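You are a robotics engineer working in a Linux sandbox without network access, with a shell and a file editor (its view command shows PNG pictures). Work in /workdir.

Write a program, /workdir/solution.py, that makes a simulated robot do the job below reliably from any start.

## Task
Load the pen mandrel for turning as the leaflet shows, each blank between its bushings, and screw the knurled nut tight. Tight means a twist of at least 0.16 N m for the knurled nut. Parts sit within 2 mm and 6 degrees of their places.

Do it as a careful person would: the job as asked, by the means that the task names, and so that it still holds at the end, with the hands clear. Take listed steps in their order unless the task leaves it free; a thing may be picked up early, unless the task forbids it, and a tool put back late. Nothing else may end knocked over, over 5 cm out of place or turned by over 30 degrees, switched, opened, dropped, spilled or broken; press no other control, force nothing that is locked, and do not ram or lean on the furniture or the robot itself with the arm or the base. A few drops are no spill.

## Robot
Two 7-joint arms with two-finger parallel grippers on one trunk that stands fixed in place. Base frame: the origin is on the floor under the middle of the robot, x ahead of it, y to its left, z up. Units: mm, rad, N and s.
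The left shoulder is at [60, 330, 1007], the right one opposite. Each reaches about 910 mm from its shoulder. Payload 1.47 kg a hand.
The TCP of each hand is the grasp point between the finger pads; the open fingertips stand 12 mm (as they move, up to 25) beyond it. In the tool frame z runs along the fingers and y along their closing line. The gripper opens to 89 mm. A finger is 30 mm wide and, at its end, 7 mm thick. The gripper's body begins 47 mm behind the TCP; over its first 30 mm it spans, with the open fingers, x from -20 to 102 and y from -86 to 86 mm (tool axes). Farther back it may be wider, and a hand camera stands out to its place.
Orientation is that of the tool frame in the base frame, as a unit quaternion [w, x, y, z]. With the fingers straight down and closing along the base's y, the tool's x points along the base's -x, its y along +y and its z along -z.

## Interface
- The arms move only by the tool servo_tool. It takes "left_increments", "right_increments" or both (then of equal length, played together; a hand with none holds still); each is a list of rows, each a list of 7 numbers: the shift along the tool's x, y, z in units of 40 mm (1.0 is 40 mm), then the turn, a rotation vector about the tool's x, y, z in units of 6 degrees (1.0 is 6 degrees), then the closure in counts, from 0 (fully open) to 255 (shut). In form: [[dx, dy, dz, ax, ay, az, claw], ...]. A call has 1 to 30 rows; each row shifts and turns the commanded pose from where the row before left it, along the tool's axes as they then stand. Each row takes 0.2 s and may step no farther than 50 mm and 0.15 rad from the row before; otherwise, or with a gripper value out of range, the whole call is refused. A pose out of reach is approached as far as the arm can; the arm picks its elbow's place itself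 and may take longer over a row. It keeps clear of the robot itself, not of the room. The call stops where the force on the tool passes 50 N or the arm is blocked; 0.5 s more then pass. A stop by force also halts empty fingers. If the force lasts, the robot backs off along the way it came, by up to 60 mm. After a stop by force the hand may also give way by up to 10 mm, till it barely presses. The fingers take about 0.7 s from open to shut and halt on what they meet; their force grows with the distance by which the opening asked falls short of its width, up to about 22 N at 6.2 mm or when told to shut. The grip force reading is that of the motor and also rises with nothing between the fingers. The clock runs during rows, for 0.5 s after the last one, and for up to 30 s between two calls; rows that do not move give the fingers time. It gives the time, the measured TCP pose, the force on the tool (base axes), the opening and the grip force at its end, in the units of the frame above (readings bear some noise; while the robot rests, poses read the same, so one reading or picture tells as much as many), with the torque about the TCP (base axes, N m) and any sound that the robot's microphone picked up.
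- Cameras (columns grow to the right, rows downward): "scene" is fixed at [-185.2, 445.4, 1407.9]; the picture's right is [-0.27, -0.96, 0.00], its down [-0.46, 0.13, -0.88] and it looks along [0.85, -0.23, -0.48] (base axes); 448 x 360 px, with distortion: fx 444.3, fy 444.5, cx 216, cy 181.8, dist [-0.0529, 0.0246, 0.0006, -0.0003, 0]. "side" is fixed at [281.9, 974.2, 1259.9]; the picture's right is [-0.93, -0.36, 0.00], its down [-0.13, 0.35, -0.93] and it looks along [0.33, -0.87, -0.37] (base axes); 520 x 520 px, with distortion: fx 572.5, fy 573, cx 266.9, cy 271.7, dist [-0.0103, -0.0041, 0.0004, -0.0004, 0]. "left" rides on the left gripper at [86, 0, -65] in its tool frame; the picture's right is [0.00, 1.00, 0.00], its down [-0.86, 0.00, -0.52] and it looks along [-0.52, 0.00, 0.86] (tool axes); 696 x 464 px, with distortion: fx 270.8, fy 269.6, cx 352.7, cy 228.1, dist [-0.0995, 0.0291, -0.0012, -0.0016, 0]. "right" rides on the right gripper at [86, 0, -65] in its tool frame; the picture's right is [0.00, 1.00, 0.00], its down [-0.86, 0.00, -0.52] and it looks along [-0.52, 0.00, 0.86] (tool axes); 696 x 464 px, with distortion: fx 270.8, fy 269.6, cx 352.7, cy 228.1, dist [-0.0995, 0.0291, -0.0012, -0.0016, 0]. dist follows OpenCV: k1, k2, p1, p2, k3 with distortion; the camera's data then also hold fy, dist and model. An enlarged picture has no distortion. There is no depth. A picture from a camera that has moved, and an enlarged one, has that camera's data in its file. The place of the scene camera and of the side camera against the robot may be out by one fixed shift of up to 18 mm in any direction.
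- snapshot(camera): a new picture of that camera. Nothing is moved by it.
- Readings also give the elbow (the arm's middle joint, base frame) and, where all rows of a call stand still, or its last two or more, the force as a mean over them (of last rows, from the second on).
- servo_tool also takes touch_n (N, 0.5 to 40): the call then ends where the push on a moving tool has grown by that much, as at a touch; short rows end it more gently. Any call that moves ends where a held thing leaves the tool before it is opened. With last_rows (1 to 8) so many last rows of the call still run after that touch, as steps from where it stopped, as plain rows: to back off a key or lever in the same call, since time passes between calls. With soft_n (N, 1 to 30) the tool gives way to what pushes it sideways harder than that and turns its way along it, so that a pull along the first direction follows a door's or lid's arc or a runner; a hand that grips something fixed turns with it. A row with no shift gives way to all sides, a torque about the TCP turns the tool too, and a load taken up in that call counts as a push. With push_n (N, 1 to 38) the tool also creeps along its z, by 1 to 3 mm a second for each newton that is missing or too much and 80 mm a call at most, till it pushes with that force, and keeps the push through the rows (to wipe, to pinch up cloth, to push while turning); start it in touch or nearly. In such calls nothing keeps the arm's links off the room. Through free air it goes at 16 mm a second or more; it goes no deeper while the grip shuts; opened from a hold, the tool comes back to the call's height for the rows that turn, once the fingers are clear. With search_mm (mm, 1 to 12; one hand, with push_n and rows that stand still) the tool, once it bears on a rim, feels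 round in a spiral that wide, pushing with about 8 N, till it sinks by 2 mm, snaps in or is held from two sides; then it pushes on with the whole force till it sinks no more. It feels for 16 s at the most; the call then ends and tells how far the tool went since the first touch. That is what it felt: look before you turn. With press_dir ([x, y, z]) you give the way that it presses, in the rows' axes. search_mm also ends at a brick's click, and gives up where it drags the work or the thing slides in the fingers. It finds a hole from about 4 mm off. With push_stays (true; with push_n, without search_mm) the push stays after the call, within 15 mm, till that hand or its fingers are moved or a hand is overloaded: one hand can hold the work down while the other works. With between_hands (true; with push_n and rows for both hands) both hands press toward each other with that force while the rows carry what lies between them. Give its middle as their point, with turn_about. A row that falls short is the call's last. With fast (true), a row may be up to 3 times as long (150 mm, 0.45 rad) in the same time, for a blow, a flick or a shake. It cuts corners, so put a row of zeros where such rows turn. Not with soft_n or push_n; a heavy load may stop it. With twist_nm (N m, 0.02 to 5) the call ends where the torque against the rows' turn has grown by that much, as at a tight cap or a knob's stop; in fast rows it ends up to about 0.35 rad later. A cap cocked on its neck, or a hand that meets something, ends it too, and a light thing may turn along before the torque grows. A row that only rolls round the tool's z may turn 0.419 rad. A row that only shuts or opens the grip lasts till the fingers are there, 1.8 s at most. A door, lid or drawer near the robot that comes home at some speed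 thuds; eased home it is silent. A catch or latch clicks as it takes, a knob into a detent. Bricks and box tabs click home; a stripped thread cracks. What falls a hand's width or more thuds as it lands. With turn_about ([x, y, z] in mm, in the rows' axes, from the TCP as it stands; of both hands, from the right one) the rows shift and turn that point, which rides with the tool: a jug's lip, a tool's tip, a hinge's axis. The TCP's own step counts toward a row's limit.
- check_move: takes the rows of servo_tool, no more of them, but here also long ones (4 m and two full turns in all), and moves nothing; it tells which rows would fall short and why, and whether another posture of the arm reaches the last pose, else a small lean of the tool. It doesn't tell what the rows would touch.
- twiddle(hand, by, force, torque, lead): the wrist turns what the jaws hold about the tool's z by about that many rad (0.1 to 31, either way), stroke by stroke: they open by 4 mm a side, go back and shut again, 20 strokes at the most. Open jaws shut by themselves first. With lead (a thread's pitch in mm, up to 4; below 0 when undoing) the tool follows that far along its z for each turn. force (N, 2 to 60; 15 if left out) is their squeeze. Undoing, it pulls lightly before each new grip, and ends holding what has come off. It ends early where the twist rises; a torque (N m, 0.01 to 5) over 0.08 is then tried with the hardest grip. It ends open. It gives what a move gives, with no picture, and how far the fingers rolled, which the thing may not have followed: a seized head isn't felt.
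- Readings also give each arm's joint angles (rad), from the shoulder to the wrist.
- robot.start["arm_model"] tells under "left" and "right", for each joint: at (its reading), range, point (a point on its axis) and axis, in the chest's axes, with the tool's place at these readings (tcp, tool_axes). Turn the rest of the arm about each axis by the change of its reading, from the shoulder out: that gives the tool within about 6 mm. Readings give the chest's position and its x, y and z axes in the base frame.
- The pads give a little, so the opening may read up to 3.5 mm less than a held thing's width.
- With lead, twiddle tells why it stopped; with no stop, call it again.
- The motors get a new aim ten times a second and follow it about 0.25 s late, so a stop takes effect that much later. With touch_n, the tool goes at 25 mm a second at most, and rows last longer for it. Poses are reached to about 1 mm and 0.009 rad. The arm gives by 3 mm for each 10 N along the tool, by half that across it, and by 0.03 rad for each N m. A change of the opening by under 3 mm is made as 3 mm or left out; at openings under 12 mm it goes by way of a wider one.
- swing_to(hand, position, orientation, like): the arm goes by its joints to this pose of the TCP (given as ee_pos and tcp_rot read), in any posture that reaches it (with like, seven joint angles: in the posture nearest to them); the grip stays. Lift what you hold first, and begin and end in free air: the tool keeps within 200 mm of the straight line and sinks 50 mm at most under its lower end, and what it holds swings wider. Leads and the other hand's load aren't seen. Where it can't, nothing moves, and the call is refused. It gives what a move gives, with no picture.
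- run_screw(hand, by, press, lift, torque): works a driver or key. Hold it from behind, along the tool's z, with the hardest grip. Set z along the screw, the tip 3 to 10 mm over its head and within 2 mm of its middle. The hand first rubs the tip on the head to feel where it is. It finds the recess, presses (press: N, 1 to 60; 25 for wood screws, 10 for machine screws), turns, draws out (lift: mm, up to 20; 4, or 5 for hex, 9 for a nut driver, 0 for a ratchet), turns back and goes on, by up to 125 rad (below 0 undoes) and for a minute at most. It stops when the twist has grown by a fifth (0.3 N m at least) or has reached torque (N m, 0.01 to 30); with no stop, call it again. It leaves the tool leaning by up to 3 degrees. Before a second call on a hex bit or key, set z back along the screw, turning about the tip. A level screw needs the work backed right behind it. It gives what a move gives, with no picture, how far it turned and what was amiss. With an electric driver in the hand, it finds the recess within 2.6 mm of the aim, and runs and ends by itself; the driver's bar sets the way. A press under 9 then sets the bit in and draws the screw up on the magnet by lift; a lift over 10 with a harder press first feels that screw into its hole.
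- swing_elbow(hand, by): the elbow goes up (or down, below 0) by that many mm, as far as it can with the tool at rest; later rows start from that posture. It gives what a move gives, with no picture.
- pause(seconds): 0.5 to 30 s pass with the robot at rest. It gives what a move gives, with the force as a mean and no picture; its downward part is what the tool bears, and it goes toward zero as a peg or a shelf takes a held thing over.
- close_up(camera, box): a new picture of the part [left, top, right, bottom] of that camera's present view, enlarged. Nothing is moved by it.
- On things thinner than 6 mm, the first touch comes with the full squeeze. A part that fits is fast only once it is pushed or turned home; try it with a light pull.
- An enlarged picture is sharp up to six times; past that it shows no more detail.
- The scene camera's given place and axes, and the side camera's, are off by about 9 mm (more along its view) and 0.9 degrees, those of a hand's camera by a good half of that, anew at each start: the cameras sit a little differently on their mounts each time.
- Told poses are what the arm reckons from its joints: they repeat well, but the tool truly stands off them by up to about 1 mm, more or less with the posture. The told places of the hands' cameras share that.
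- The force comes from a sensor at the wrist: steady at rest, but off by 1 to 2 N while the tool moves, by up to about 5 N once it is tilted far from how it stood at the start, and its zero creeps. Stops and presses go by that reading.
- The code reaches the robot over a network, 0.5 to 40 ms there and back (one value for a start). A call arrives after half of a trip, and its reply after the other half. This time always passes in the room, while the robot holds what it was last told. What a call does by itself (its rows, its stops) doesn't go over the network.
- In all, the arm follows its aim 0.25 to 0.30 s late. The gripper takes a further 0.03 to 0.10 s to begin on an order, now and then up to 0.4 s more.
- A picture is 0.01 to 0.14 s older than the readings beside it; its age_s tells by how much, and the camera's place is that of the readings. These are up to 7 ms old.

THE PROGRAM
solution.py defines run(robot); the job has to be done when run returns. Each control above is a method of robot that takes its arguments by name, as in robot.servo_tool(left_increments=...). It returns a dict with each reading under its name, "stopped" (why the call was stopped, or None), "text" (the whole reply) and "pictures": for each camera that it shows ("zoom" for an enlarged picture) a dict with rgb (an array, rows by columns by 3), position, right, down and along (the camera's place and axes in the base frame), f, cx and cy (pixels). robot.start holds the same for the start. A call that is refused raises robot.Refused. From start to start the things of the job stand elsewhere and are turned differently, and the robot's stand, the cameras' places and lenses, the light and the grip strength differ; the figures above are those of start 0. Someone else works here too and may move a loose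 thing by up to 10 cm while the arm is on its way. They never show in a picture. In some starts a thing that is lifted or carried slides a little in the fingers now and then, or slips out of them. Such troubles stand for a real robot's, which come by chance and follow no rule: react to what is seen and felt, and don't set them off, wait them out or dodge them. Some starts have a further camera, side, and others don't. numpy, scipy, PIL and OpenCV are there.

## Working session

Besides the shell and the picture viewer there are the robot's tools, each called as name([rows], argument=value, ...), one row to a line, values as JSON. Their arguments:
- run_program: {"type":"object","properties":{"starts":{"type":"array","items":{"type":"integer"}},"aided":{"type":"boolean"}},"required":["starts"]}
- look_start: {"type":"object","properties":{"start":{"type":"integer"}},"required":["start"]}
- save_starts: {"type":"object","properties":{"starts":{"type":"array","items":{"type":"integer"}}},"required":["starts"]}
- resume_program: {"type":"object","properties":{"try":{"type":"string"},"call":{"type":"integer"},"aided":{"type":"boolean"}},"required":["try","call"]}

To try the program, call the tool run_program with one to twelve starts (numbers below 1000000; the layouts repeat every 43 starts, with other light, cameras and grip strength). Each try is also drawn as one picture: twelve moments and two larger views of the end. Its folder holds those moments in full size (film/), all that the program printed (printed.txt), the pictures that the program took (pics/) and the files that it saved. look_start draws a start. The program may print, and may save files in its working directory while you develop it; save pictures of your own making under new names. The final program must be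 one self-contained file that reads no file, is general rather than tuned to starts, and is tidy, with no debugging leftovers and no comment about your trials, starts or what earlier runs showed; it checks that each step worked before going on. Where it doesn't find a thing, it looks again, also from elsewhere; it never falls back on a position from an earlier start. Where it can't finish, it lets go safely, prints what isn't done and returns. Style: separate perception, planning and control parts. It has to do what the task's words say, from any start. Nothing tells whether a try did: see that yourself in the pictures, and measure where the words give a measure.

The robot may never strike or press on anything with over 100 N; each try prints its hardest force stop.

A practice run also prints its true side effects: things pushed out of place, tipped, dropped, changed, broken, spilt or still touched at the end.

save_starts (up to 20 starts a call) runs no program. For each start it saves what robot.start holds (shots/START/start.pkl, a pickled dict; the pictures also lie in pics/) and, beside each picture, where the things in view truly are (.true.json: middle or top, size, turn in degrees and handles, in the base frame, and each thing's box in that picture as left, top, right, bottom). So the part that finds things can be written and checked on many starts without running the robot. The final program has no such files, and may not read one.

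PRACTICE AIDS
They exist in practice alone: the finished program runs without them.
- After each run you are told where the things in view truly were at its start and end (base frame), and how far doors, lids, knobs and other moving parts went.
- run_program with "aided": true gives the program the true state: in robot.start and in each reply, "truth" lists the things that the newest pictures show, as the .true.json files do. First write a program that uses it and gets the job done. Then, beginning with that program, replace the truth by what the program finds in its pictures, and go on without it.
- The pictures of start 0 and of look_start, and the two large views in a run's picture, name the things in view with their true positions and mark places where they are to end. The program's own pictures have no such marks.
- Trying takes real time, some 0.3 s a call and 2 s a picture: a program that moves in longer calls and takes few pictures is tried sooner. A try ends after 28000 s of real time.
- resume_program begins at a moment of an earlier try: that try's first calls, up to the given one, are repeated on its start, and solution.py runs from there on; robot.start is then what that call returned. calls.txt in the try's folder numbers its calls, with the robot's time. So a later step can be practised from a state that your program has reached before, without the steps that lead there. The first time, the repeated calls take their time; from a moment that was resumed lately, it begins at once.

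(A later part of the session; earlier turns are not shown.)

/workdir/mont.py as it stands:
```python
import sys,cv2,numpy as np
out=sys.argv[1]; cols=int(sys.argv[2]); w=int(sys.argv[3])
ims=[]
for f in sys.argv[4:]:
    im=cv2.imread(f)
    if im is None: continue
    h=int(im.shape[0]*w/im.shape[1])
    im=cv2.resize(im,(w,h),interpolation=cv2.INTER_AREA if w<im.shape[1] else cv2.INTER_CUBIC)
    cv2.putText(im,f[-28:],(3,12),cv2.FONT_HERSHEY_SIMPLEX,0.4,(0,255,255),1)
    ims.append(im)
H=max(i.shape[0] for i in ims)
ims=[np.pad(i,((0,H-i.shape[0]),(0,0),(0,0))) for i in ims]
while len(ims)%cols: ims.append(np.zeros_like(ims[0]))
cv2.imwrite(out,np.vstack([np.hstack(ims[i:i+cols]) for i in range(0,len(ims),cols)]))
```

View /workdir/v/a.png

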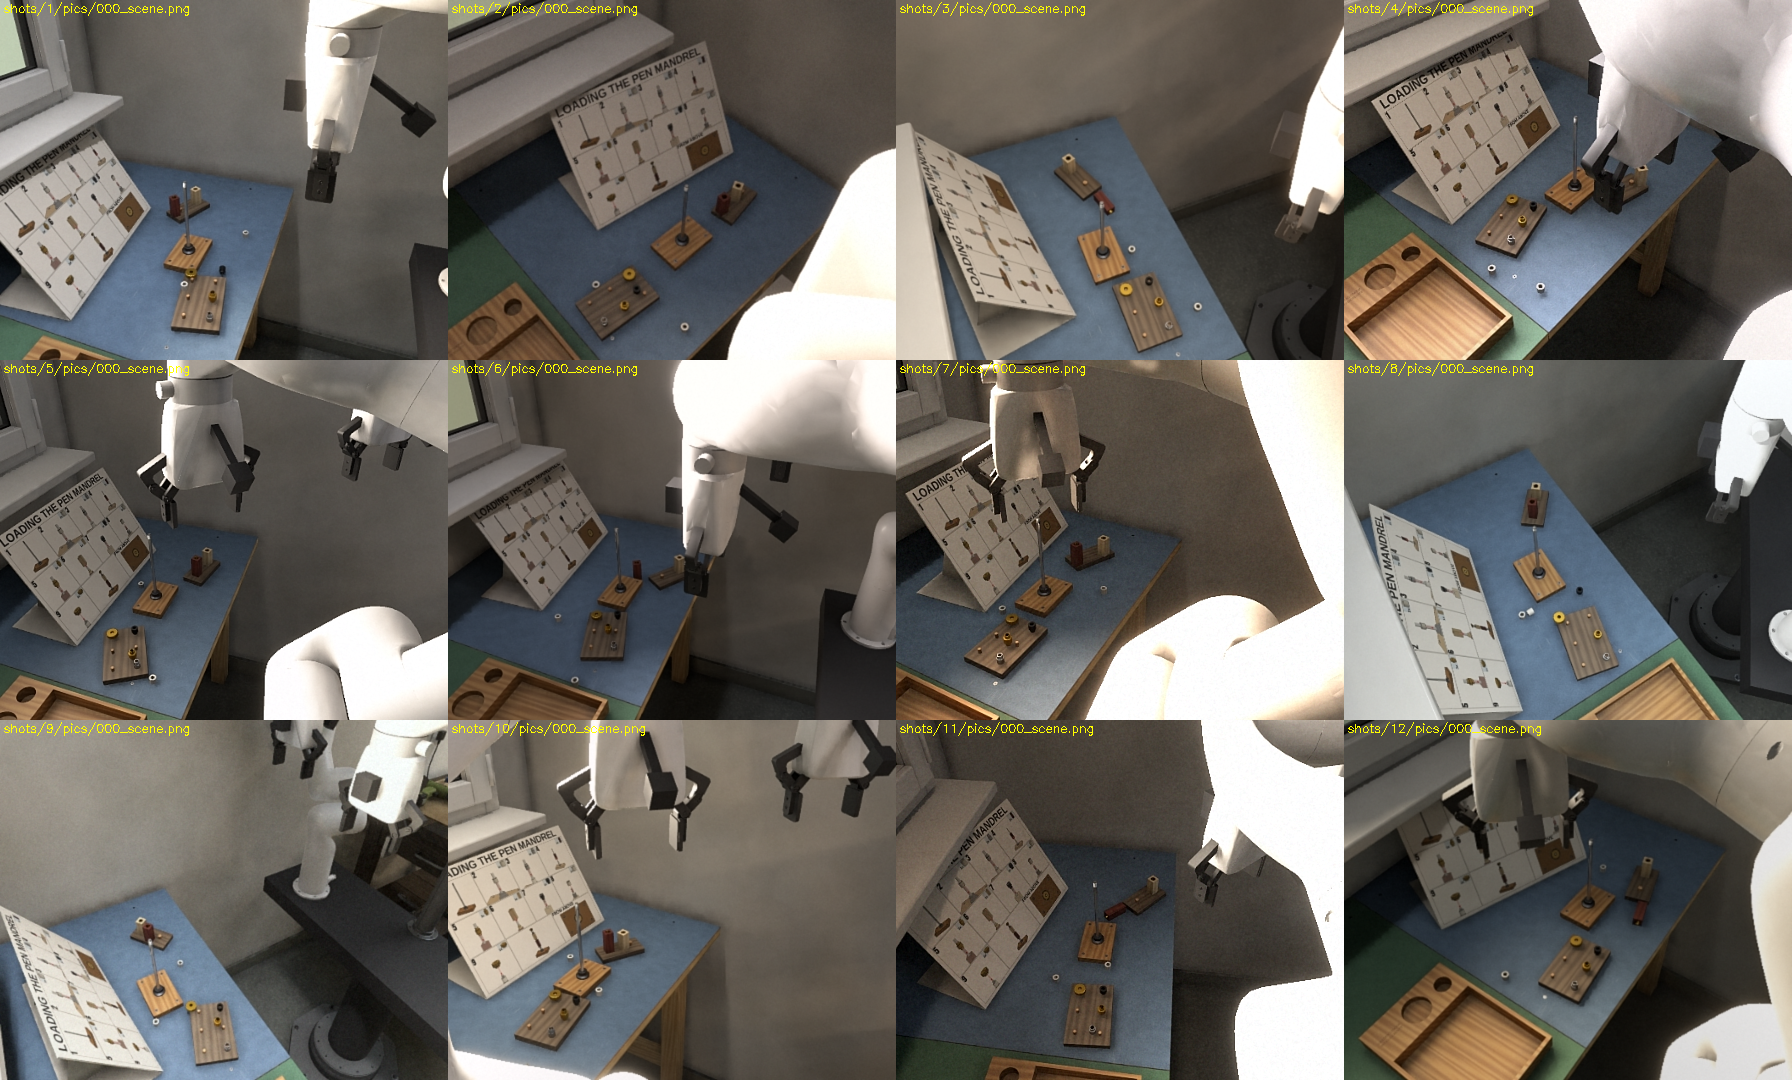

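View /workdir/v/b.png

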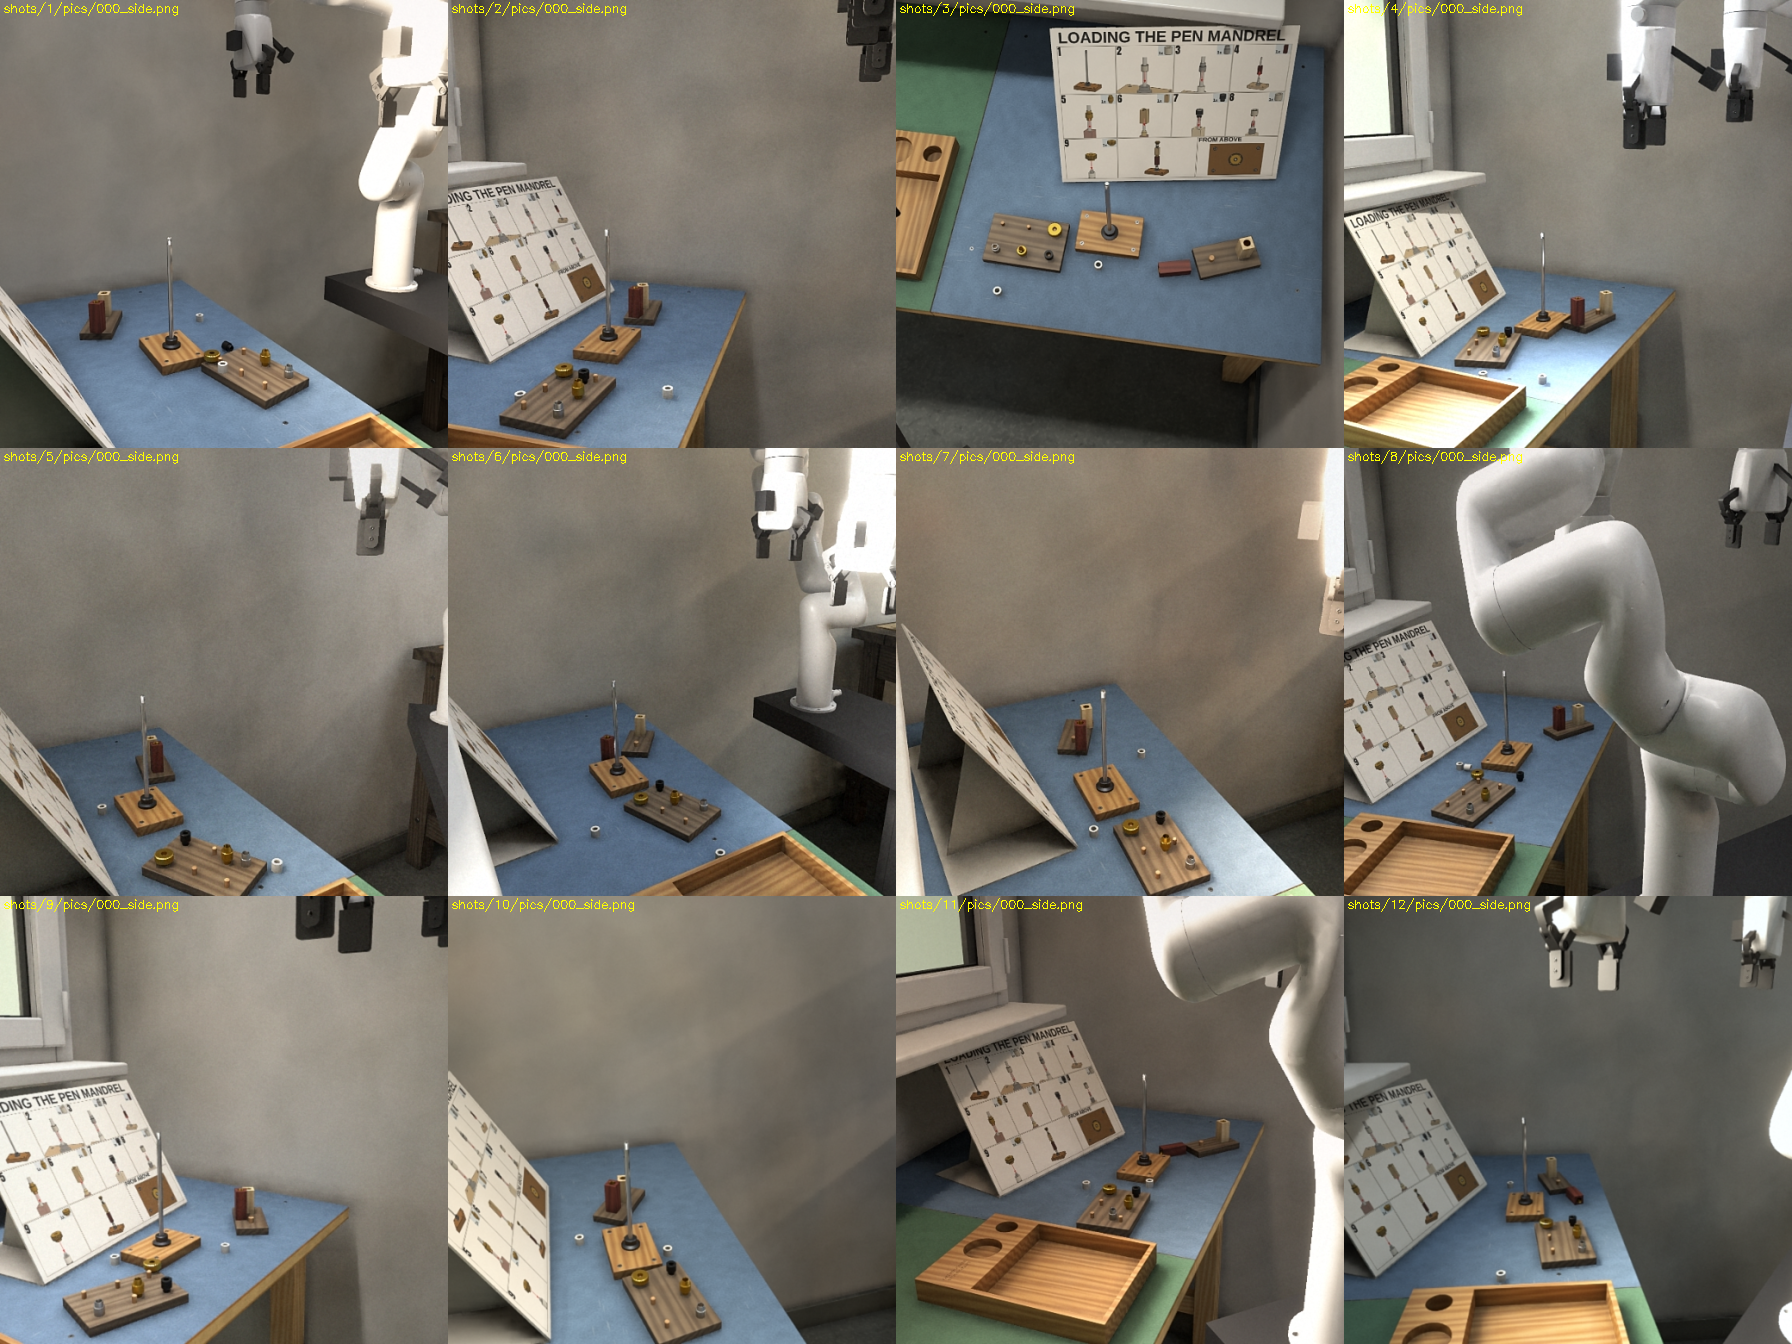

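```bash
cd /workdir; cat > solution.py <<'E'
import numpy as np, cv2
def run(robot):
    r=robot.close_up(camera='side',box=[170,20,480,220])
    print(r['text']); print({k:(v if k!='rgb' else v.shape) for k,v in r['pictures']['zoom'].items()})
    for box in ([180,45,330,110],[320,45,470,110],[180,100,330,165],[320,100,470,165],[180,150,330,215],[320,150,470,215],[90,200,300,350],[280,250,440,340]):
        r=robot.close_up(camera='side',box=box)
        print(r['t'],{k:(v if k!='rgb' else v.shape) for k,v in r['pictures']['zoom'].items()})
    r=robot.snapshot(camera='left'); print(r['text'], list(r['pictures']))
    r=robot.servo_tool(left_increments=[[0,0,0,0,0,0,0]]); print(r['text'], list(r['pictures']), list(r))
    r=robot.check_move(left_increments=[[0,0,10,0,0,0,0],[-20,0,0,0,0,0,0]]); print(r)
    print(dir(robot))
E
```

```text
(no output)
```

run_program(starts=[3])

```text
start 3: the program crashed; ended at 0 s after 2 calls; force stops 0; side effects: none; picture: runs/004_start3/film.png
truly, at the start (base frame, mm): spacer middle [610.0, 273.0, 737.0], turned -10.0 degrees; steel bushing middle [476.0, 409.0, 754.0], turned -46.0 degrees; long pen blank middle [717.0, 183.0, 741.0], turned 101.0 degrees; brass bushing middle [511.0, 373.0, 758.0], turned -46.0 degrees; short pen blank middle [835.0, 130.0, 769.0], turned -24.0 degrees; black bushing middle [546.0, 337.0, 754.0], turned -46.0 degrees; spacer middle [435.0, 343.0, 737.0], turned 11.0 degrees; knurled nut middle [583.0, 373.0, 752.0], turned -46.0 degrees
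truly, at the end (base frame, mm): spacer middle [610.0, 273.0, 737.0], turned -10.0 degrees; steel bushing middle [476.0, 409.0, 754.0], turned -46.0 degrees; long pen blank middle [717.0, 183.0, 741.0], turned 101.0 degrees; brass bushing middle [511.0, 373.0, 758.0], turned -46.0 degrees; short pen blank middle [835.0, 130.0, 769.0], turned -24.0 degrees; black bushing middle [546.0, 337.0, 754.0], turned -46.0 degrees; spacer middle [435.0, 343.0, 737.0], turned 11.0 degrees; knurled nut middle [583.0, 373.0, 752.0], turned -46.0 degrees
1.67 times; it has an f, cx and cy of its own
{'position': array([ 400.9,  -74.1, 1804.1]), 'right': array([ 0.7982, -0.6023,  0.    ]), 'down': array([-0.5528, -0.7326, -0.3971]), 'along': array([ 0.2392,  0.317 , -0.9178]), 'f': 1186.7, 'cx': 162.2, 'cy': 457.7, 'age_s': 0.084, 'rgb': (520, 520, 3)}
Traceback (most recent call last):
  File "solution.py", line 7, in run
    print(r['t'],{k:(v if k!='rgb' else v.shape) for k,v in r['pictures']['zoom'].items()})
          ~^^^^^
KeyError: 't'
```

```bash
cd /workdir; sed -i "s/print(r\['t'\],/print(list(r),/" solution.py; ls -R runs/004_start3; cat runs/004_start3/calls.txt
```

```text
runs/004_start3:
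calls.txt
film
film.png
pics
printed.txt
solution.py

runs/004_start3/film:
00_0s.png
01_0s.png
02_0s.png
03_0s.png
04_0s.png
05_0s.png
06_0s.png
07_0s.png
08_0s.png
09_0s.png
10_0s.png
11_0s.png

runs/004_start3/pics:
000_left.json
000_left.png
000_right.json
000_right.png
000_scene.json
000_scene.png
000_side.json
000_side.png
001_zoom.json
001_zoom.png
002_zoom.json
002_zoom.png
1 0.1 s close_up
2 0.1 s close_up
```

run_program(starts=[3])

```text
start 3: the program ran to its end; ended at 1 s after 12 calls; force stops 0; side effects: none; picture: runs/005_start3/film.png
truly, at the start (base frame, mm): spacer middle [610.0, 273.0, 737.0], turned -10.0 degrees; steel bushing middle [476.0, 409.0, 754.0], turned -46.0 degrees; long pen blank middle [717.0, 183.0, 741.0], turned 101.0 degrees; brass bushing middle [511.0, 373.0, 758.0], turned -46.0 degrees; short pen blank middle [835.0, 130.0, 769.0], turned -24.0 degrees; black bushing middle [546.0, 337.0, 754.0], turned -46.0 degrees; spacer middle [435.0, 343.0, 737.0], turned 11.0 degrees; knurled nut middle [583.0, 373.0, 752.0], turned -46.0 degrees
truly, at the end (base frame, mm): spacer middle [610.0, 273.0, 737.0], turned -10.0 degrees; steel bushing middle [476.0, 409.0, 754.0], turned -46.0 degrees; long pen blank middle [717.0, 183.0, 741.0], turned 101.0 degrees; brass bushing middle [511.0, 373.0, 758.0], turned -46.0 degrees; short pen blank middle [835.0, 130.0, 769.0], turned -24.0 degrees; black bushing middle [546.0, 337.0, 754.0], turned -46.0 degrees; spacer middle [435.0, 343.0, 737.0], turned 11.0 degrees; knurled nut middle [583.0, 373.0, 752.0], turned -46.0 degrees
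cy': 251.9, 'age_s': 0.091, 'rgb': (520, 520, 3)}
['stopped', 'text', '3.25 times; it has an f, cx and cy of its own', 'pictures'] {'position': array([ 400.9,  -74.1, 1804.1]), 'right': array([ 0.7982, -0.6023,  0.    ]), 'down': array([-0.5528, -0.7326, -0.3971]), 'along': array([ 0.2392,  0.317 , -0.9178]), 'f': 2303.2, 'cx': -42.6, 'cy': 184.3, 'age_s': 0.075, 'rgb': (520, 520, 3)}
taken ['left']
t: 1.3
left_ee_pos: [372.1, 365.4, 1186.5]
left_tcp_rot: [0.0, 0.001, 1.0, -0.002]
left_ft_force: [0.0, 0.0, 0.0]
left_mean force: [0.02, -0.01, 0.0]
left_torque: [0.0, 0.0, 0.0]
left_opening: 88.8
left_finger_force: 0.0
left_joint angles: [-1.183, -0.654, 0.611, 1.82, 0.375, 1.864, 2.576]
left_elbow: [33.1, 185.0, 1266.0]
right_ee_pos: [318.3, -35.3, 1146.8]
right_tcp_rot: [0.0, 0.0, 1.0, 0.0]
right_ft_force: [-0.1, 0.0, -0.1]
right_mean force: [-0.02, 0.01, -0.03]
right_torque: [0.0, -0.01, 0.0]
right_opening: 88.8
right_finger_force: 0.0
right_joint angles: [0.716, -0.258, 0.112, 1.791, 0.028, 1.607, -2.318]
right_elbow: [38.1, -342.2, 1304.0]
left joints allow a turn about the tool's z of: [6.283, -1.396]
chest position: [0.1, -0.0, 1006.9]
chest axes: [[1.0, 0.0, 0.0], [0.0, 1.0, 0.0], [0.0, 0.0, 1.0]] [] ['stopped', 'text', 't', 'left_ee_pos', 'left_tcp_rot', 'left_ft_force', 'left_mean force', 'left_torque', 'left_opening', 'left_finger_force', 'left_joint angles', 'left_elbow', 'right_ee_pos', 'right_tcp_rot', 'right_ft_force', 'right_mean force', 'right_torque', 'right_opening', 'right_finger_force', 'right_joint angles', 'right_elbow', "left joints allow a turn about the tool's z of", 'chest position', 'chest axes', 'pictures']
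{'stopped': None, 'text': 'left hand would fall short: row 2 (row 2: joint 1 at its end (1 is at the shoulder); short by 389.0 mm and 0.0 rad; no clear posture reaches the last pose from here)', 'left hand would fall short': 'row 2 (row 2: joint 1 at its end (1 is at the shoulder); short by 389.0 mm and 0.0 rad; no clear posture reaches the last pose from here)', 'pictures': {}}
['Refused', '__class__', '__delattr__', '__dict__', '__dir__', '__doc__', '__eq__', '__firstlineno__', '__format__', '__ge__', '__getattr__', '__getattribute__', '__getstate__', '__gt__', '__hash__', '__init__', '__init_subclass__', '__le__', '__lt__', '__module__', '__ne__', '__new__', '__reduce__', '__reduce_ex__', '__repr__', '__setattr__', '__sizeof__', '__static_attributes__', '__str__', '__subclasshook__', '__weakref__', '_answer', '_n', 'start']
```

```bash
cd /workdir; ls runs/005_start3/pics; python3 mont.py v/a.png 2 900 runs/005_start3/pics/00[2-7]_zoom.png;  python3 mont.py v/b.png 2 900 runs/005_start3/pics/00[89]_zoom.png
```

```text
000_left.json
000_left.png
000_right.json
000_right.png
000_scene.json
000_scene.png
000_side.json
000_side.png
001_zoom.json
001_zoom.png
002_zoom.json
002_zoom.png
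003_zoom.json
003_zoom.png
004_zoom.json
004_zoom.png
005_zoom.json
005_zoom.png
006_zoom.json
006_zoom.png
007_zoom.json
007_zoom.png
008_zoom.json
008_zoom.png
009_zoom.json
009_zoom.png
010_left.json
010_left.png
```

View /workdir/v/a.png

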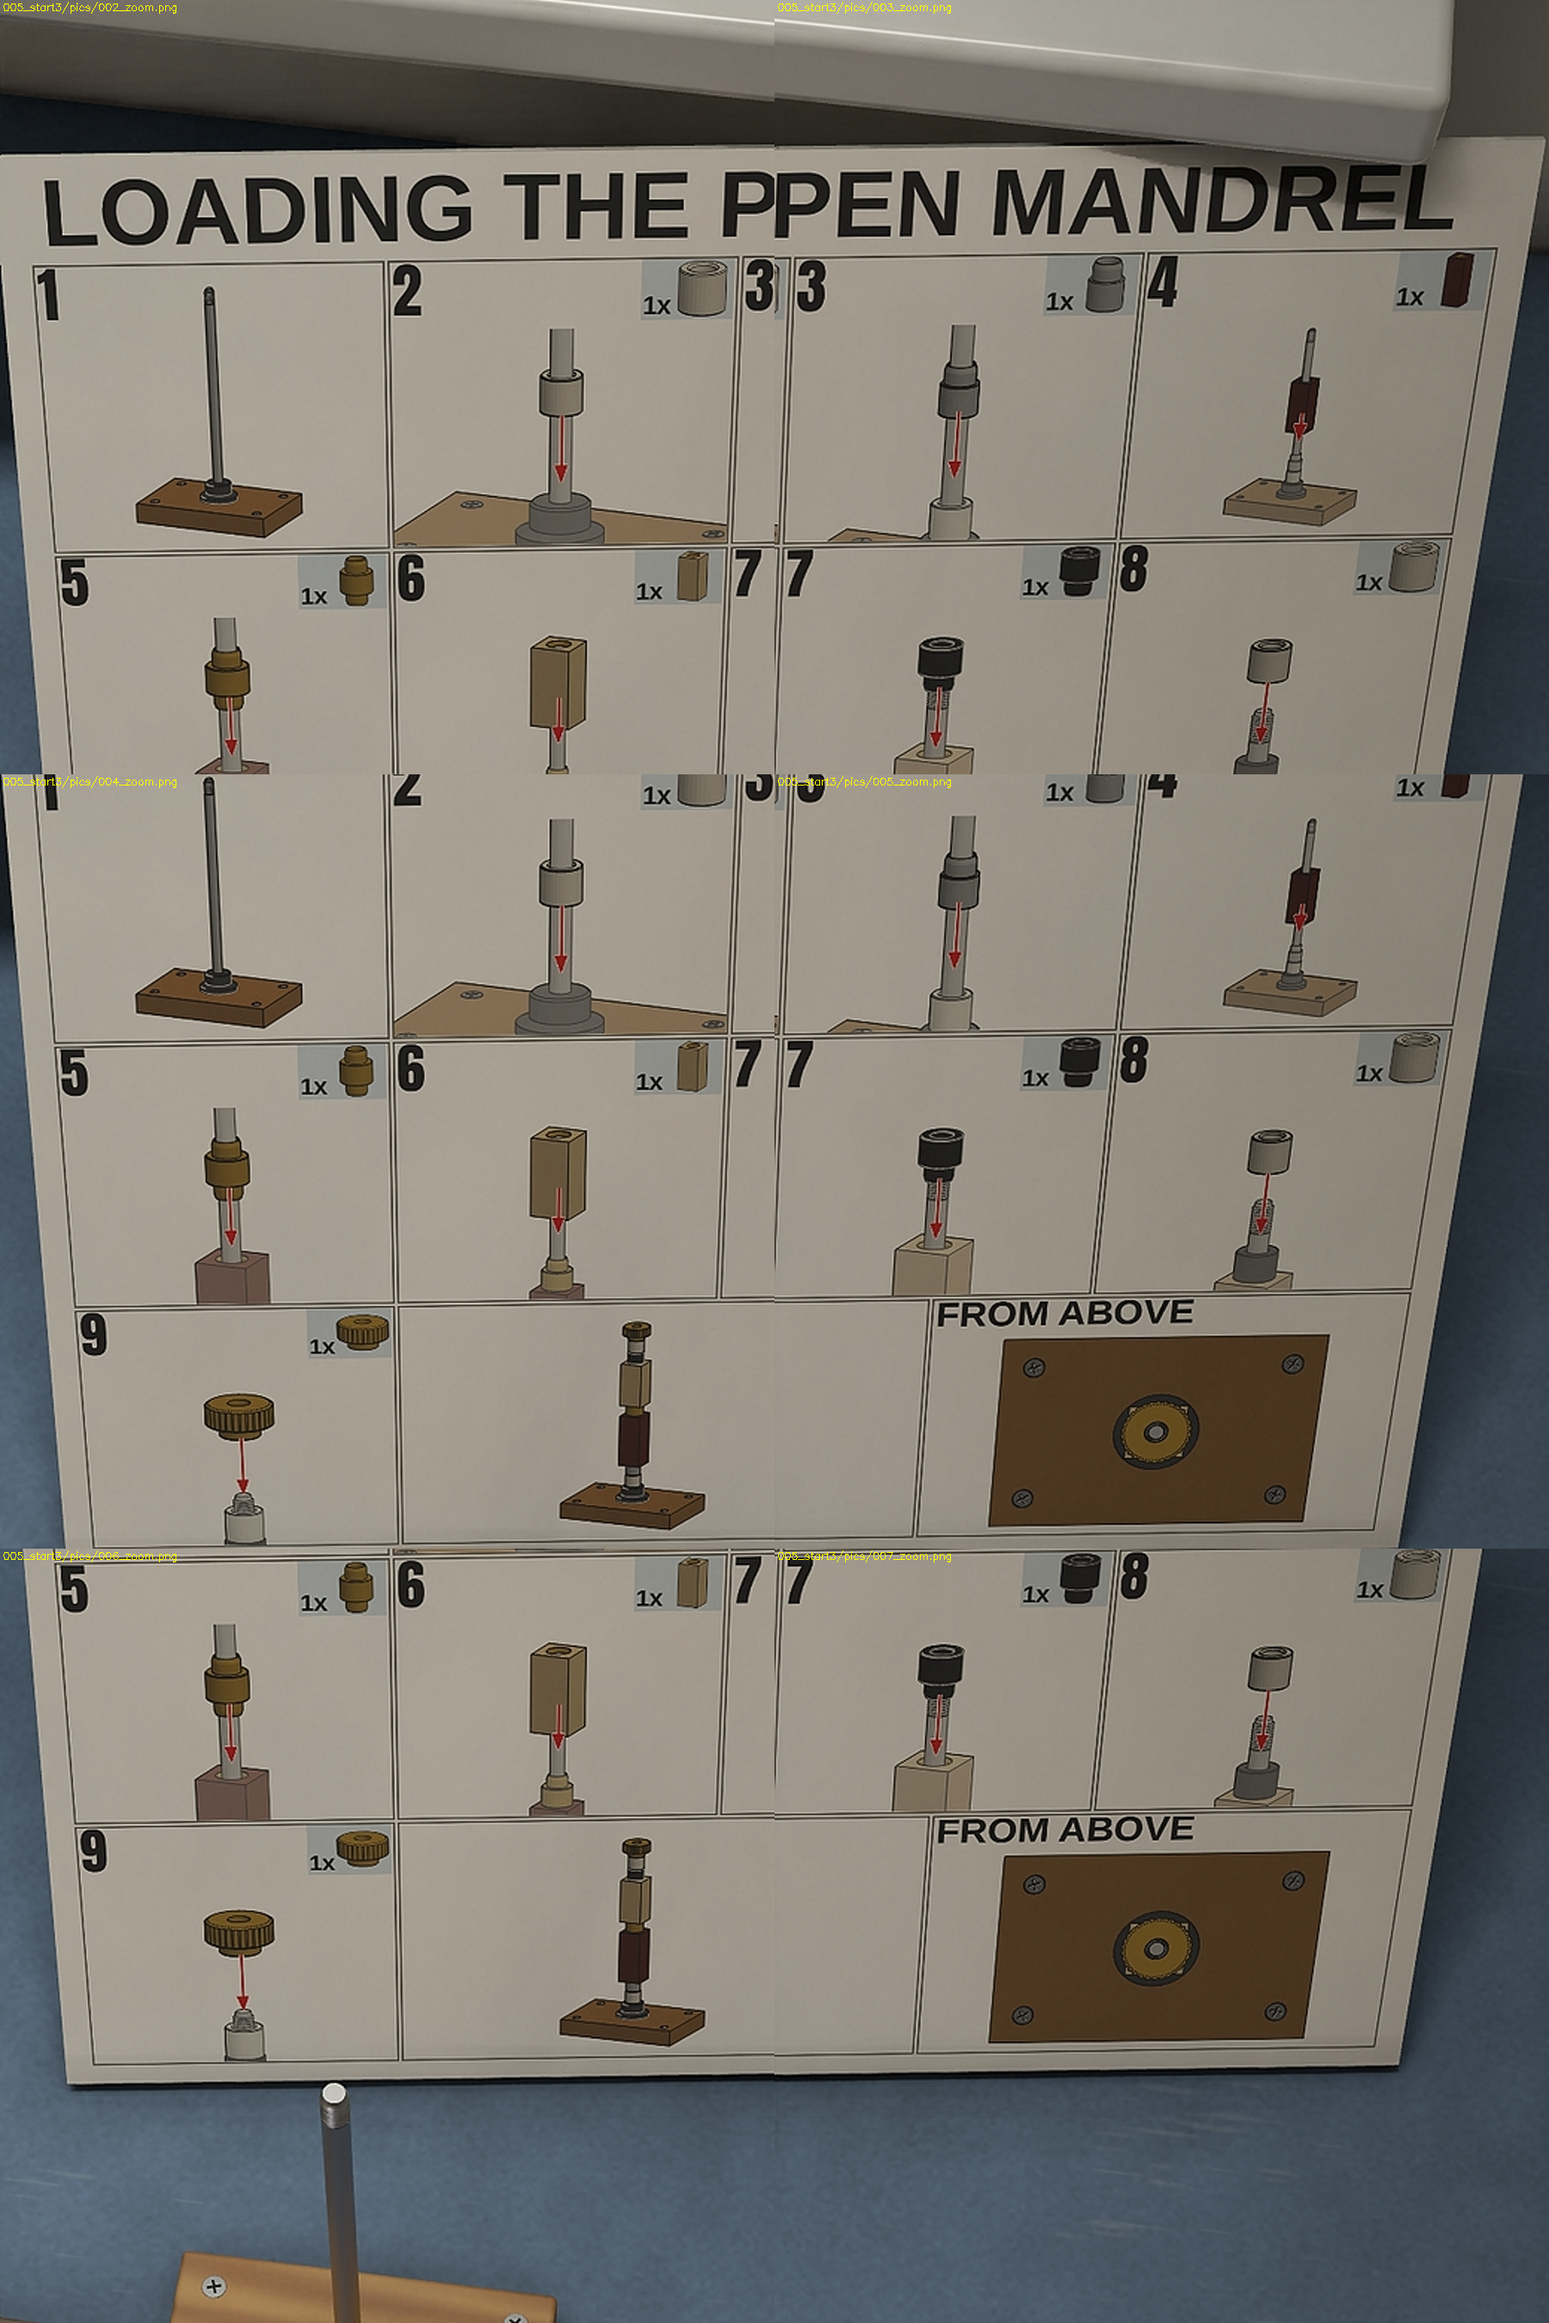

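View /workdir/v/b.png

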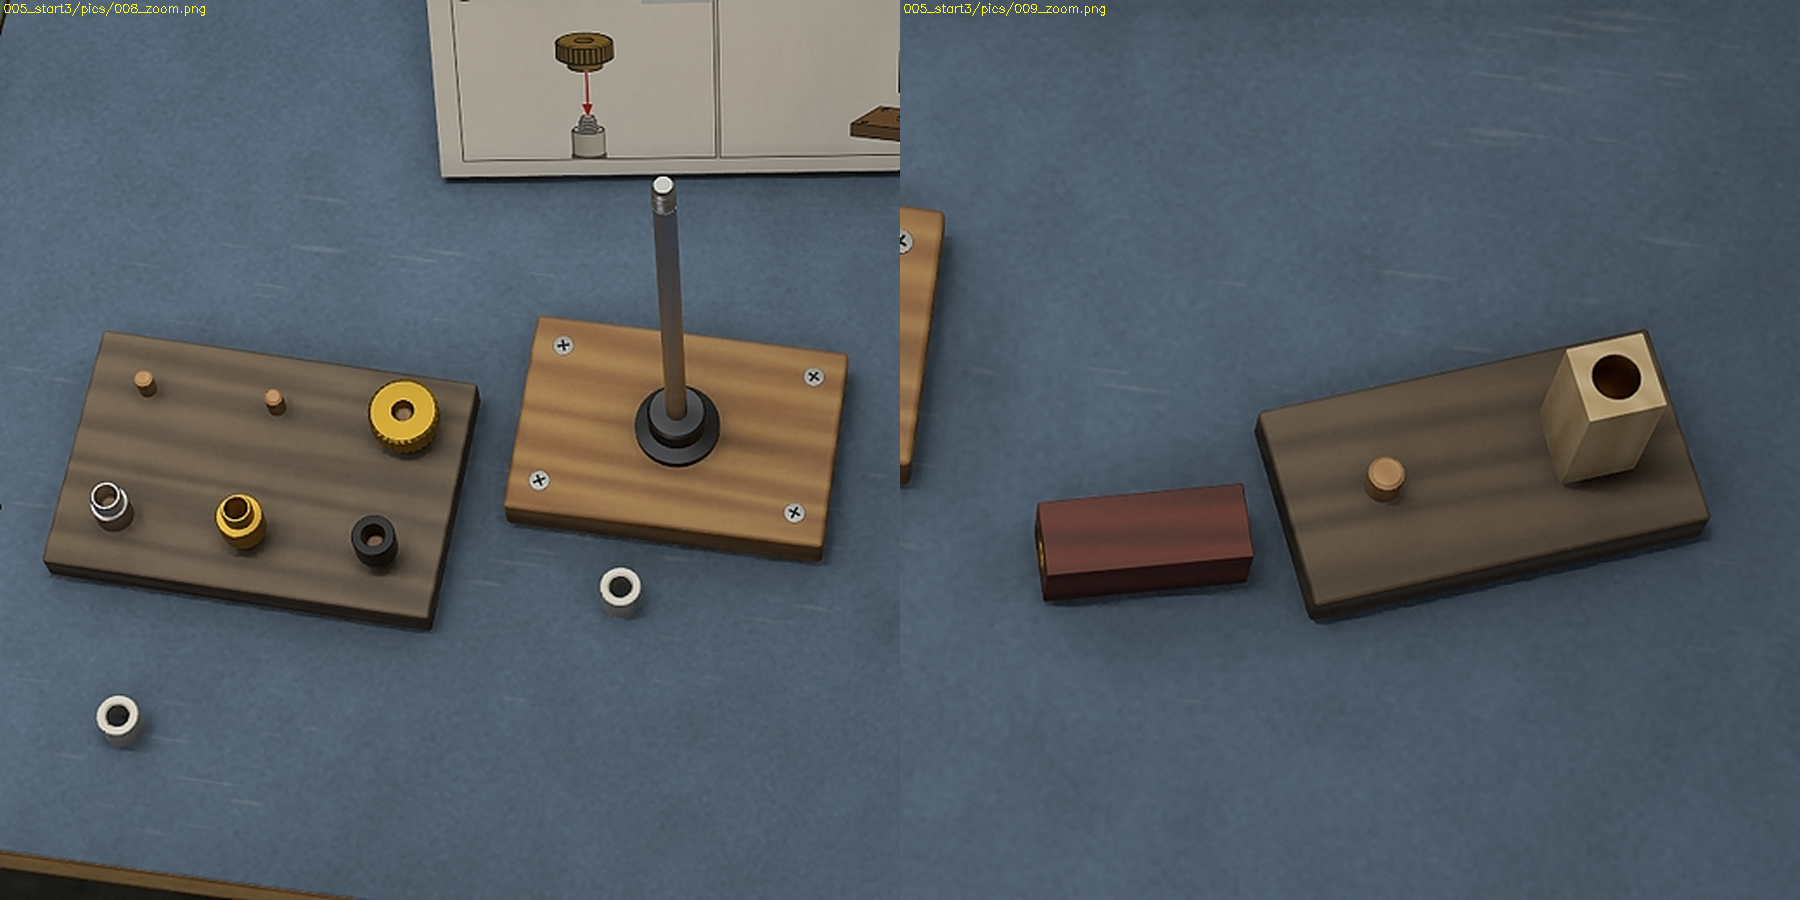

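```bash
cd /workdir; mkdir -p dev; cat > dev/lib.py <<'E'
import numpy as np, cv2, pickle
from scipy.spatial.transform import Rotation as Rot
UP=np.array([0,0,1.])
def unit(v):
    v=np.asarray(v,float); return v/np.linalg.norm(v)
def qmat(q): return Rot.from_quat([q[1],q[2],q[3],q[0]]).as_matrix()
def down(yaw,tilt=0.):
    """camera (tool x) on the side of direction yaw+pi for tilt 0; tilt>0 lifts the camera side"""
    R=np.diag([-1.,1,-1])
    return Rot.from_euler('z',yaw).as_matrix()@R@Rot.from_euler('y',tilt).as_matrix()
class Arm:
    def __init__(s,robot,side):
        s.robot=robot; s.side=side; s.claw=0; s.take(robot.start)
    def take(s,r):
        s.r=r; s.p=np.array(r[s.side+'_ee_pos']); s.R=qmat(r[s.side+'_tcp_rot']); s.f=np.array(r[s.side+'_ft_force']); s.op=r[s.side+'_opening']; return r
    def rows(s,p,R,step=40,ang=0.14,p0=None,R0=None):
        p0=s.p if p0 is None else p0; R0=s.R if R0 is None else R0
        rv=Rot.from_matrix(R0.T@R).as_rotvec(); d=np.asarray(p,float)-p0
        n=int(max(1,np.ceil(np.linalg.norm(d)/step),np.ceil(np.linalg.norm(rv)/ang)))
        out=[]
        for i in range(n):
            Ri=R0@Rot.from_rotvec(rv*i/n).as_matrix()
            out.append([*map(float,Ri.T@d/n/40),*map(float,rv/n/np.radians(6)),s.claw])
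        return out
    def play(s,rows,**k):
        for i in range(0,len(rows),30):
            r=s.take(s.robot.servo_tool(**{s.side+'_increments':rows[i:i+30]},**k))
            if r['stopped']: print('STOP',r['stopped']); break
        return r
    def go(s,p,R=None,step=40,hold=1,**k):
        R=s.R if R is None else R
        r=s.play(s.rows(p,R,step)+[[0]*6+[s.claw]]*hold,**k)
        print(s.side,'t',r['t'],'err',np.round(s.p-p,1),np.round(np.degrees(Rot.from_matrix(s.R@R.T).as_rotvec()),2),'f',s.f,'op',s.op)
        return r
    def grip(s,c):
        s.claw=int(c); r=s.play([[0]*6+[s.claw]]); print('grip',c,s.op,r[s.side+'_finger_force'],s.f); return r
    def snap(s): return s.robot.snapshot(camera=s.side)['pictures'][s.side]
    def zoom_at(s,pic,P,k=6):
        u=proj(pic,P); w=696/k/2; h=464/k/2
        u[0]=np.clip(u[0],w,696-w); u[1]=np.clip(u[1],h,464-h)
        return s.robot.close_up(camera=s.side,box=[float(u[0]-w),float(u[1]-h),float(u[0]+w),float(u[1]+h)])['pictures']['zoom']
def proj(c,P):
    d=np.asarray(P,float)-c['position']; z=d@c['along']; x=d@c['right']/z; y=d@c['down']/z
    if 'dist' in c:
        k1,k2,p1,p2,k3=c['dist']; r2=x*x+y*y; g=1+k1*r2+k2*r2*r2+k3*r2**3
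        x,y=x*g+2*p1*x*y+p2*(r2+2*x*x),y*g+p1*(r2+2*y*y)+2*p2*x*y
    return np.stack([c['cx']+c['f']*x,c['cy']+c.get('fy',c['f'])*y],-1)
def ray(c,uv):
    K=np.array([[c['f'],0,c['cx']],[0,c.get('fy',c['f']),c['cy']],[0,0,1]])
    x,y=cv2.undistortPointsIter(np.array([[uv]],float),K,np.array(c.get('dist',np.zeros(5)),float),None,None,(3,50,1e-9))[0,0]
    return unit(x*np.array(c['right'])+y*np.array(c['down'])+np.array(c['along']))
def onz(c,uv,z):
    d=ray(c,uv); p=np.array(c['position']); return p+d*(z-p[2])/d[2]
def tri(cs,uvs):
    A=np.zeros((3,3));b=np.zeros(3)
    for c,uv in zip(cs,uvs):
        d=ray(c,uv); M=np.eye(3)-np.outer(d,d); A+=M; b+=M@np.array(c['position'])
    return np.linalg.solve(A,b)
def load(path):
    import json
    c=json.load(open(path+'.json')); c={k:(np.array(v) if isinstance(v,list) else v) for k,v in c.items()}
    c['rgb']=cv2.imread(path+'.png')[:,:,::-1].copy(); return c
E
python3 - <<'E'
import sys; sys.path.insert(0,'dev')
from lib import *
c=load('runs/005_start3/pics/008_zoom'); k=520/900
print(onz(c,(402*k,410*k),760),'true 583,373')
print(onz(c,(620*k,586*k),744),'true 610,273')
print(onz(c,(677*k,425*k),750))
for p in [(563,345),(814,376),(539,480),(795,512)]: print(onz(c,(p[0]*k,p[1]*k),748))
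for z in (920,940,950,960): print(onz(c,(663*k,185*k),z))
print(down(0,0.5))
E
```

```text
[572.63572168 375.59187847 760.        ] true 583,373
[599.53674422 274.44189633 744.        ] true 610,273
[653.85537139 312.07528572 750.        ]
[639.31834417 366.09351323 748.        ]
[708.22433329 297.72732051 748.        ]
[599.47571977 325.91101032 748.        ]
[668.49569842 257.57099999 748.        ]
[660.51544344 321.8392624  920.        ]
[654.64245524 312.88237376 940.        ]
[651.70596114 308.40392943 950.        ]
[648.76946704 303.92548511 960.        ]
[[-0.87758256  0.         -0.47942554]
 [ 0.          1.          0.        ]
 [ 0.47942554  0.         -0.87758256]]
```

```bash
cd /workdir; cat > dev/e1.py <<'E'
def run(robot):
    a=Arm(robot,'left')
    M=np.array([664,310,942.])
    def look(P,ks=(6,)):
        pic=a.snap()
        for Q in P:
            for k in ks: a.zoom_at(pic,Q,k)
    a.go([600,310,1100],down(0)); look([])
    a.go(M+[0,0,30],down(0)); look([M,M-[0,0,190]])
    a.grip(200); look([a.p],(3,))
    a.grip(255); look([a.p],(3,))
    a.grip(0)
    a.go(M+[0,0,30],down(-0.8)); look([M])
    a.go(M+[0,0,30],down(0.8)); look([M])
    a.go(M+[0,0,60],down(0.8))
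    a.go([500,370,1000],down(0.8))
    a.go([490,352,830],down(0.8)); look([[476,409,754],[511,373,758],[546,337,754],[583,373,752],[610,273,737],[664,310,760]])
    a.go([560,270,900],down(0.8,-0.8));look([M,[664,310,760],[717,183,741]])
    a.go([500,370,1100],down(0.))
E
cat dev/lib.py dev/e1.py > solution.py
```

```text
(no output)
```

run_program(starts=[3])

```text
start 3: the program ran to its end; ended at 22 s after 35 calls; force stops 0; side effects: none; picture: runs/006_start3/film.png
truly, at the start (base frame, mm): spacer middle [610.0, 273.0, 737.0], turned -10.0 degrees; steel bushing middle [476.0, 409.0, 754.0], turned -46.0 degrees; long pen blank middle [717.0, 183.0, 741.0], turned 101.0 degrees; brass bushing middle [511.0, 373.0, 758.0], turned -46.0 degrees; short pen blank middle [835.0, 130.0, 769.0], turned -24.0 degrees; black bushing middle [546.0, 337.0, 754.0], turned -46.0 degrees; spacer middle [435.0, 343.0, 737.0], turned 11.0 degrees; knurled nut middle [583.0, 373.0, 752.0], turned -46.0 degrees
truly, at the end (base frame, mm): spacer middle [610.0, 273.0, 737.0], turned -10.0 degrees; steel bushing middle [476.0, 409.0, 754.0], turned -46.0 degrees; long pen blank middle [717.0, 183.0, 741.0], turned 101.0 degrees; brass bushing middle [511.0, 373.0, 758.0], turned -46.0 degrees; short pen blank middle [835.0, 130.0, 769.0], turned -24.0 degrees; black bushing middle [546.0, 337.0, 754.0], turned -46.0 degrees; spacer middle [435.0, 343.0, 737.0], turned 11.0 degrees; knurled nut middle [583.0, 373.0, 752.0], turned -46.0 degrees; bushing board middle [530.0, 391.0, 743.0], turned -46.0 degrees
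left t 2.4 err [ 0.   0.3 -0.1] [-0.23 -0.11 -0.11] f [-0.5 -0.2 -0.1] op 88.8
left t 4.0 err [-0.1  0.7 -1. ] [ 0.34  0.23 -0.11] f [-0.1 -0.1 -0.1] op 88.8
grip 200 19.5 0.0 [0.  0.  0.2]
grip 255 0.0 22.8 [0.1 0.1 0.1]
grip 0 88.8 0.1 [0.  0.  0.1]
left t 10.3 err [ 0.3 -0.2  0.4] [ 0.11 -0.04 -0.21] f [ 0.  -0.2  0. ] op 88.8
left t 13.4 err [ 0.4 -0.5  0.5] [  0.11   0.04 -17.6 ] f [ 0.1  0.  -0.1] op 88.8
left t 14.3 err [  0.5   0.1 -29.6] [  0.11   0.04 -17.6 ] f [-0.2 -0.1 -0.4] op 88.8
left t 16.1 err [-1.  -1.3 -0.1] [-0.41  0.08  0.06] f [ 0.1  0.  -0.1] op 88.8
left t 17.9 err [ 0.5  1.1 -0.1] [ 0.26 -0.02  0.06] f [-0.1  0.1  0. ] op 88.8
left t 19.2 err [-58.1  68.8 -58.5] [-27.12  26.61   0.3 ] f [-0.1  0.   0.3] op 88.8
left t 21.7 err [-0.2  1.3  0.5] [-0.11 -0.11 -0.23] f [-0.1 -0.1  0. ] op 88.8
```

```bash
cd /workdir; ls runs/006_start3/pics/*.png; cat runs/006_start3/calls.txt | tr '\n' ';'; python3 mont.py v/a.png 3 600 runs/006_start3/pics/00[1-9]*.png runs/006_start3/pics/01[0-2]*.png;  python3 mont.py v/b.png 3 600 runs/006_start3/pics/01[3-9]*.png runs/006_start3/pics/02*.png
```

```text
runs/006_start3/pics/000_left.png
runs/006_start3/pics/000_right.png
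runs/006_start3/pics/000_scene.png
runs/006_start3/pics/000_side.png
runs/006_start3/pics/002_left.png
runs/006_start3/pics/004_left.png
runs/006_start3/pics/005_zoom.png
runs/006_start3/pics/006_zoom.png
runs/006_start3/pics/009_left.png
runs/006_start3/pics/010_zoom.png
runs/006_start3/pics/012_left.png
runs/006_start3/pics/013_zoom.png
runs/006_start3/pics/016_left.png
runs/006_start3/pics/017_zoom.png
runs/006_start3/pics/020_left.png
runs/006_start3/pics/021_zoom.png
runs/006_start3/pics/025_left.png
runs/006_start3/pics/026_zoom.png
runs/006_start3/pics/027_zoom.png
runs/006_start3/pics/028_zoom.png
runs/006_start3/pics/029_zoom.png
runs/006_start3/pics/030_zoom.png
runs/006_start3/pics/031_zoom.png
runs/006_start3/pics/034_left.png
runs/006_start3/pics/035_zoom.png
runs/006_start3/pics/036_zoom.png
runs/006_start3/pics/037_zoom.png
1 2.4 s servo_tool;2 2.5 s snapshot;3 4.0 s servo_tool;4 4.1 s snapshot;5 4.1 s close_up;6 4.2 s close_up;7 5.6 s servo_tool;8 5.6 s snapshot;9 5.7 s close_up;10 6.7 s servo_tool;11 6.7 s snapshot;12 6.8 s close_up;13 8.4 s servo_tool;14 10.3 s servo_tool;15 10.4 s snapshot;16 10.4 s close_up;17 13.4 s servo_tool;18 13.4 s snapshot;19 13.5 s close_up;20 14.3 s servo_tool;21 16.1 s servo_tool;22 17.9 s servo_tool;23 17.9 s snapshot;24 17.9 s close_up;25 18.0 s close_up;26 18.0 s close_up;27 18.1 s close_up;28 18.1 s close_up;29 18.2 s close_up;30 19.2 s servo_tool;31 19.2 s snapshot;32 19.2 s close_up;33 19.3 s close_up;34 19.4 s close_up;35 21.7 s servo_tool;
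```

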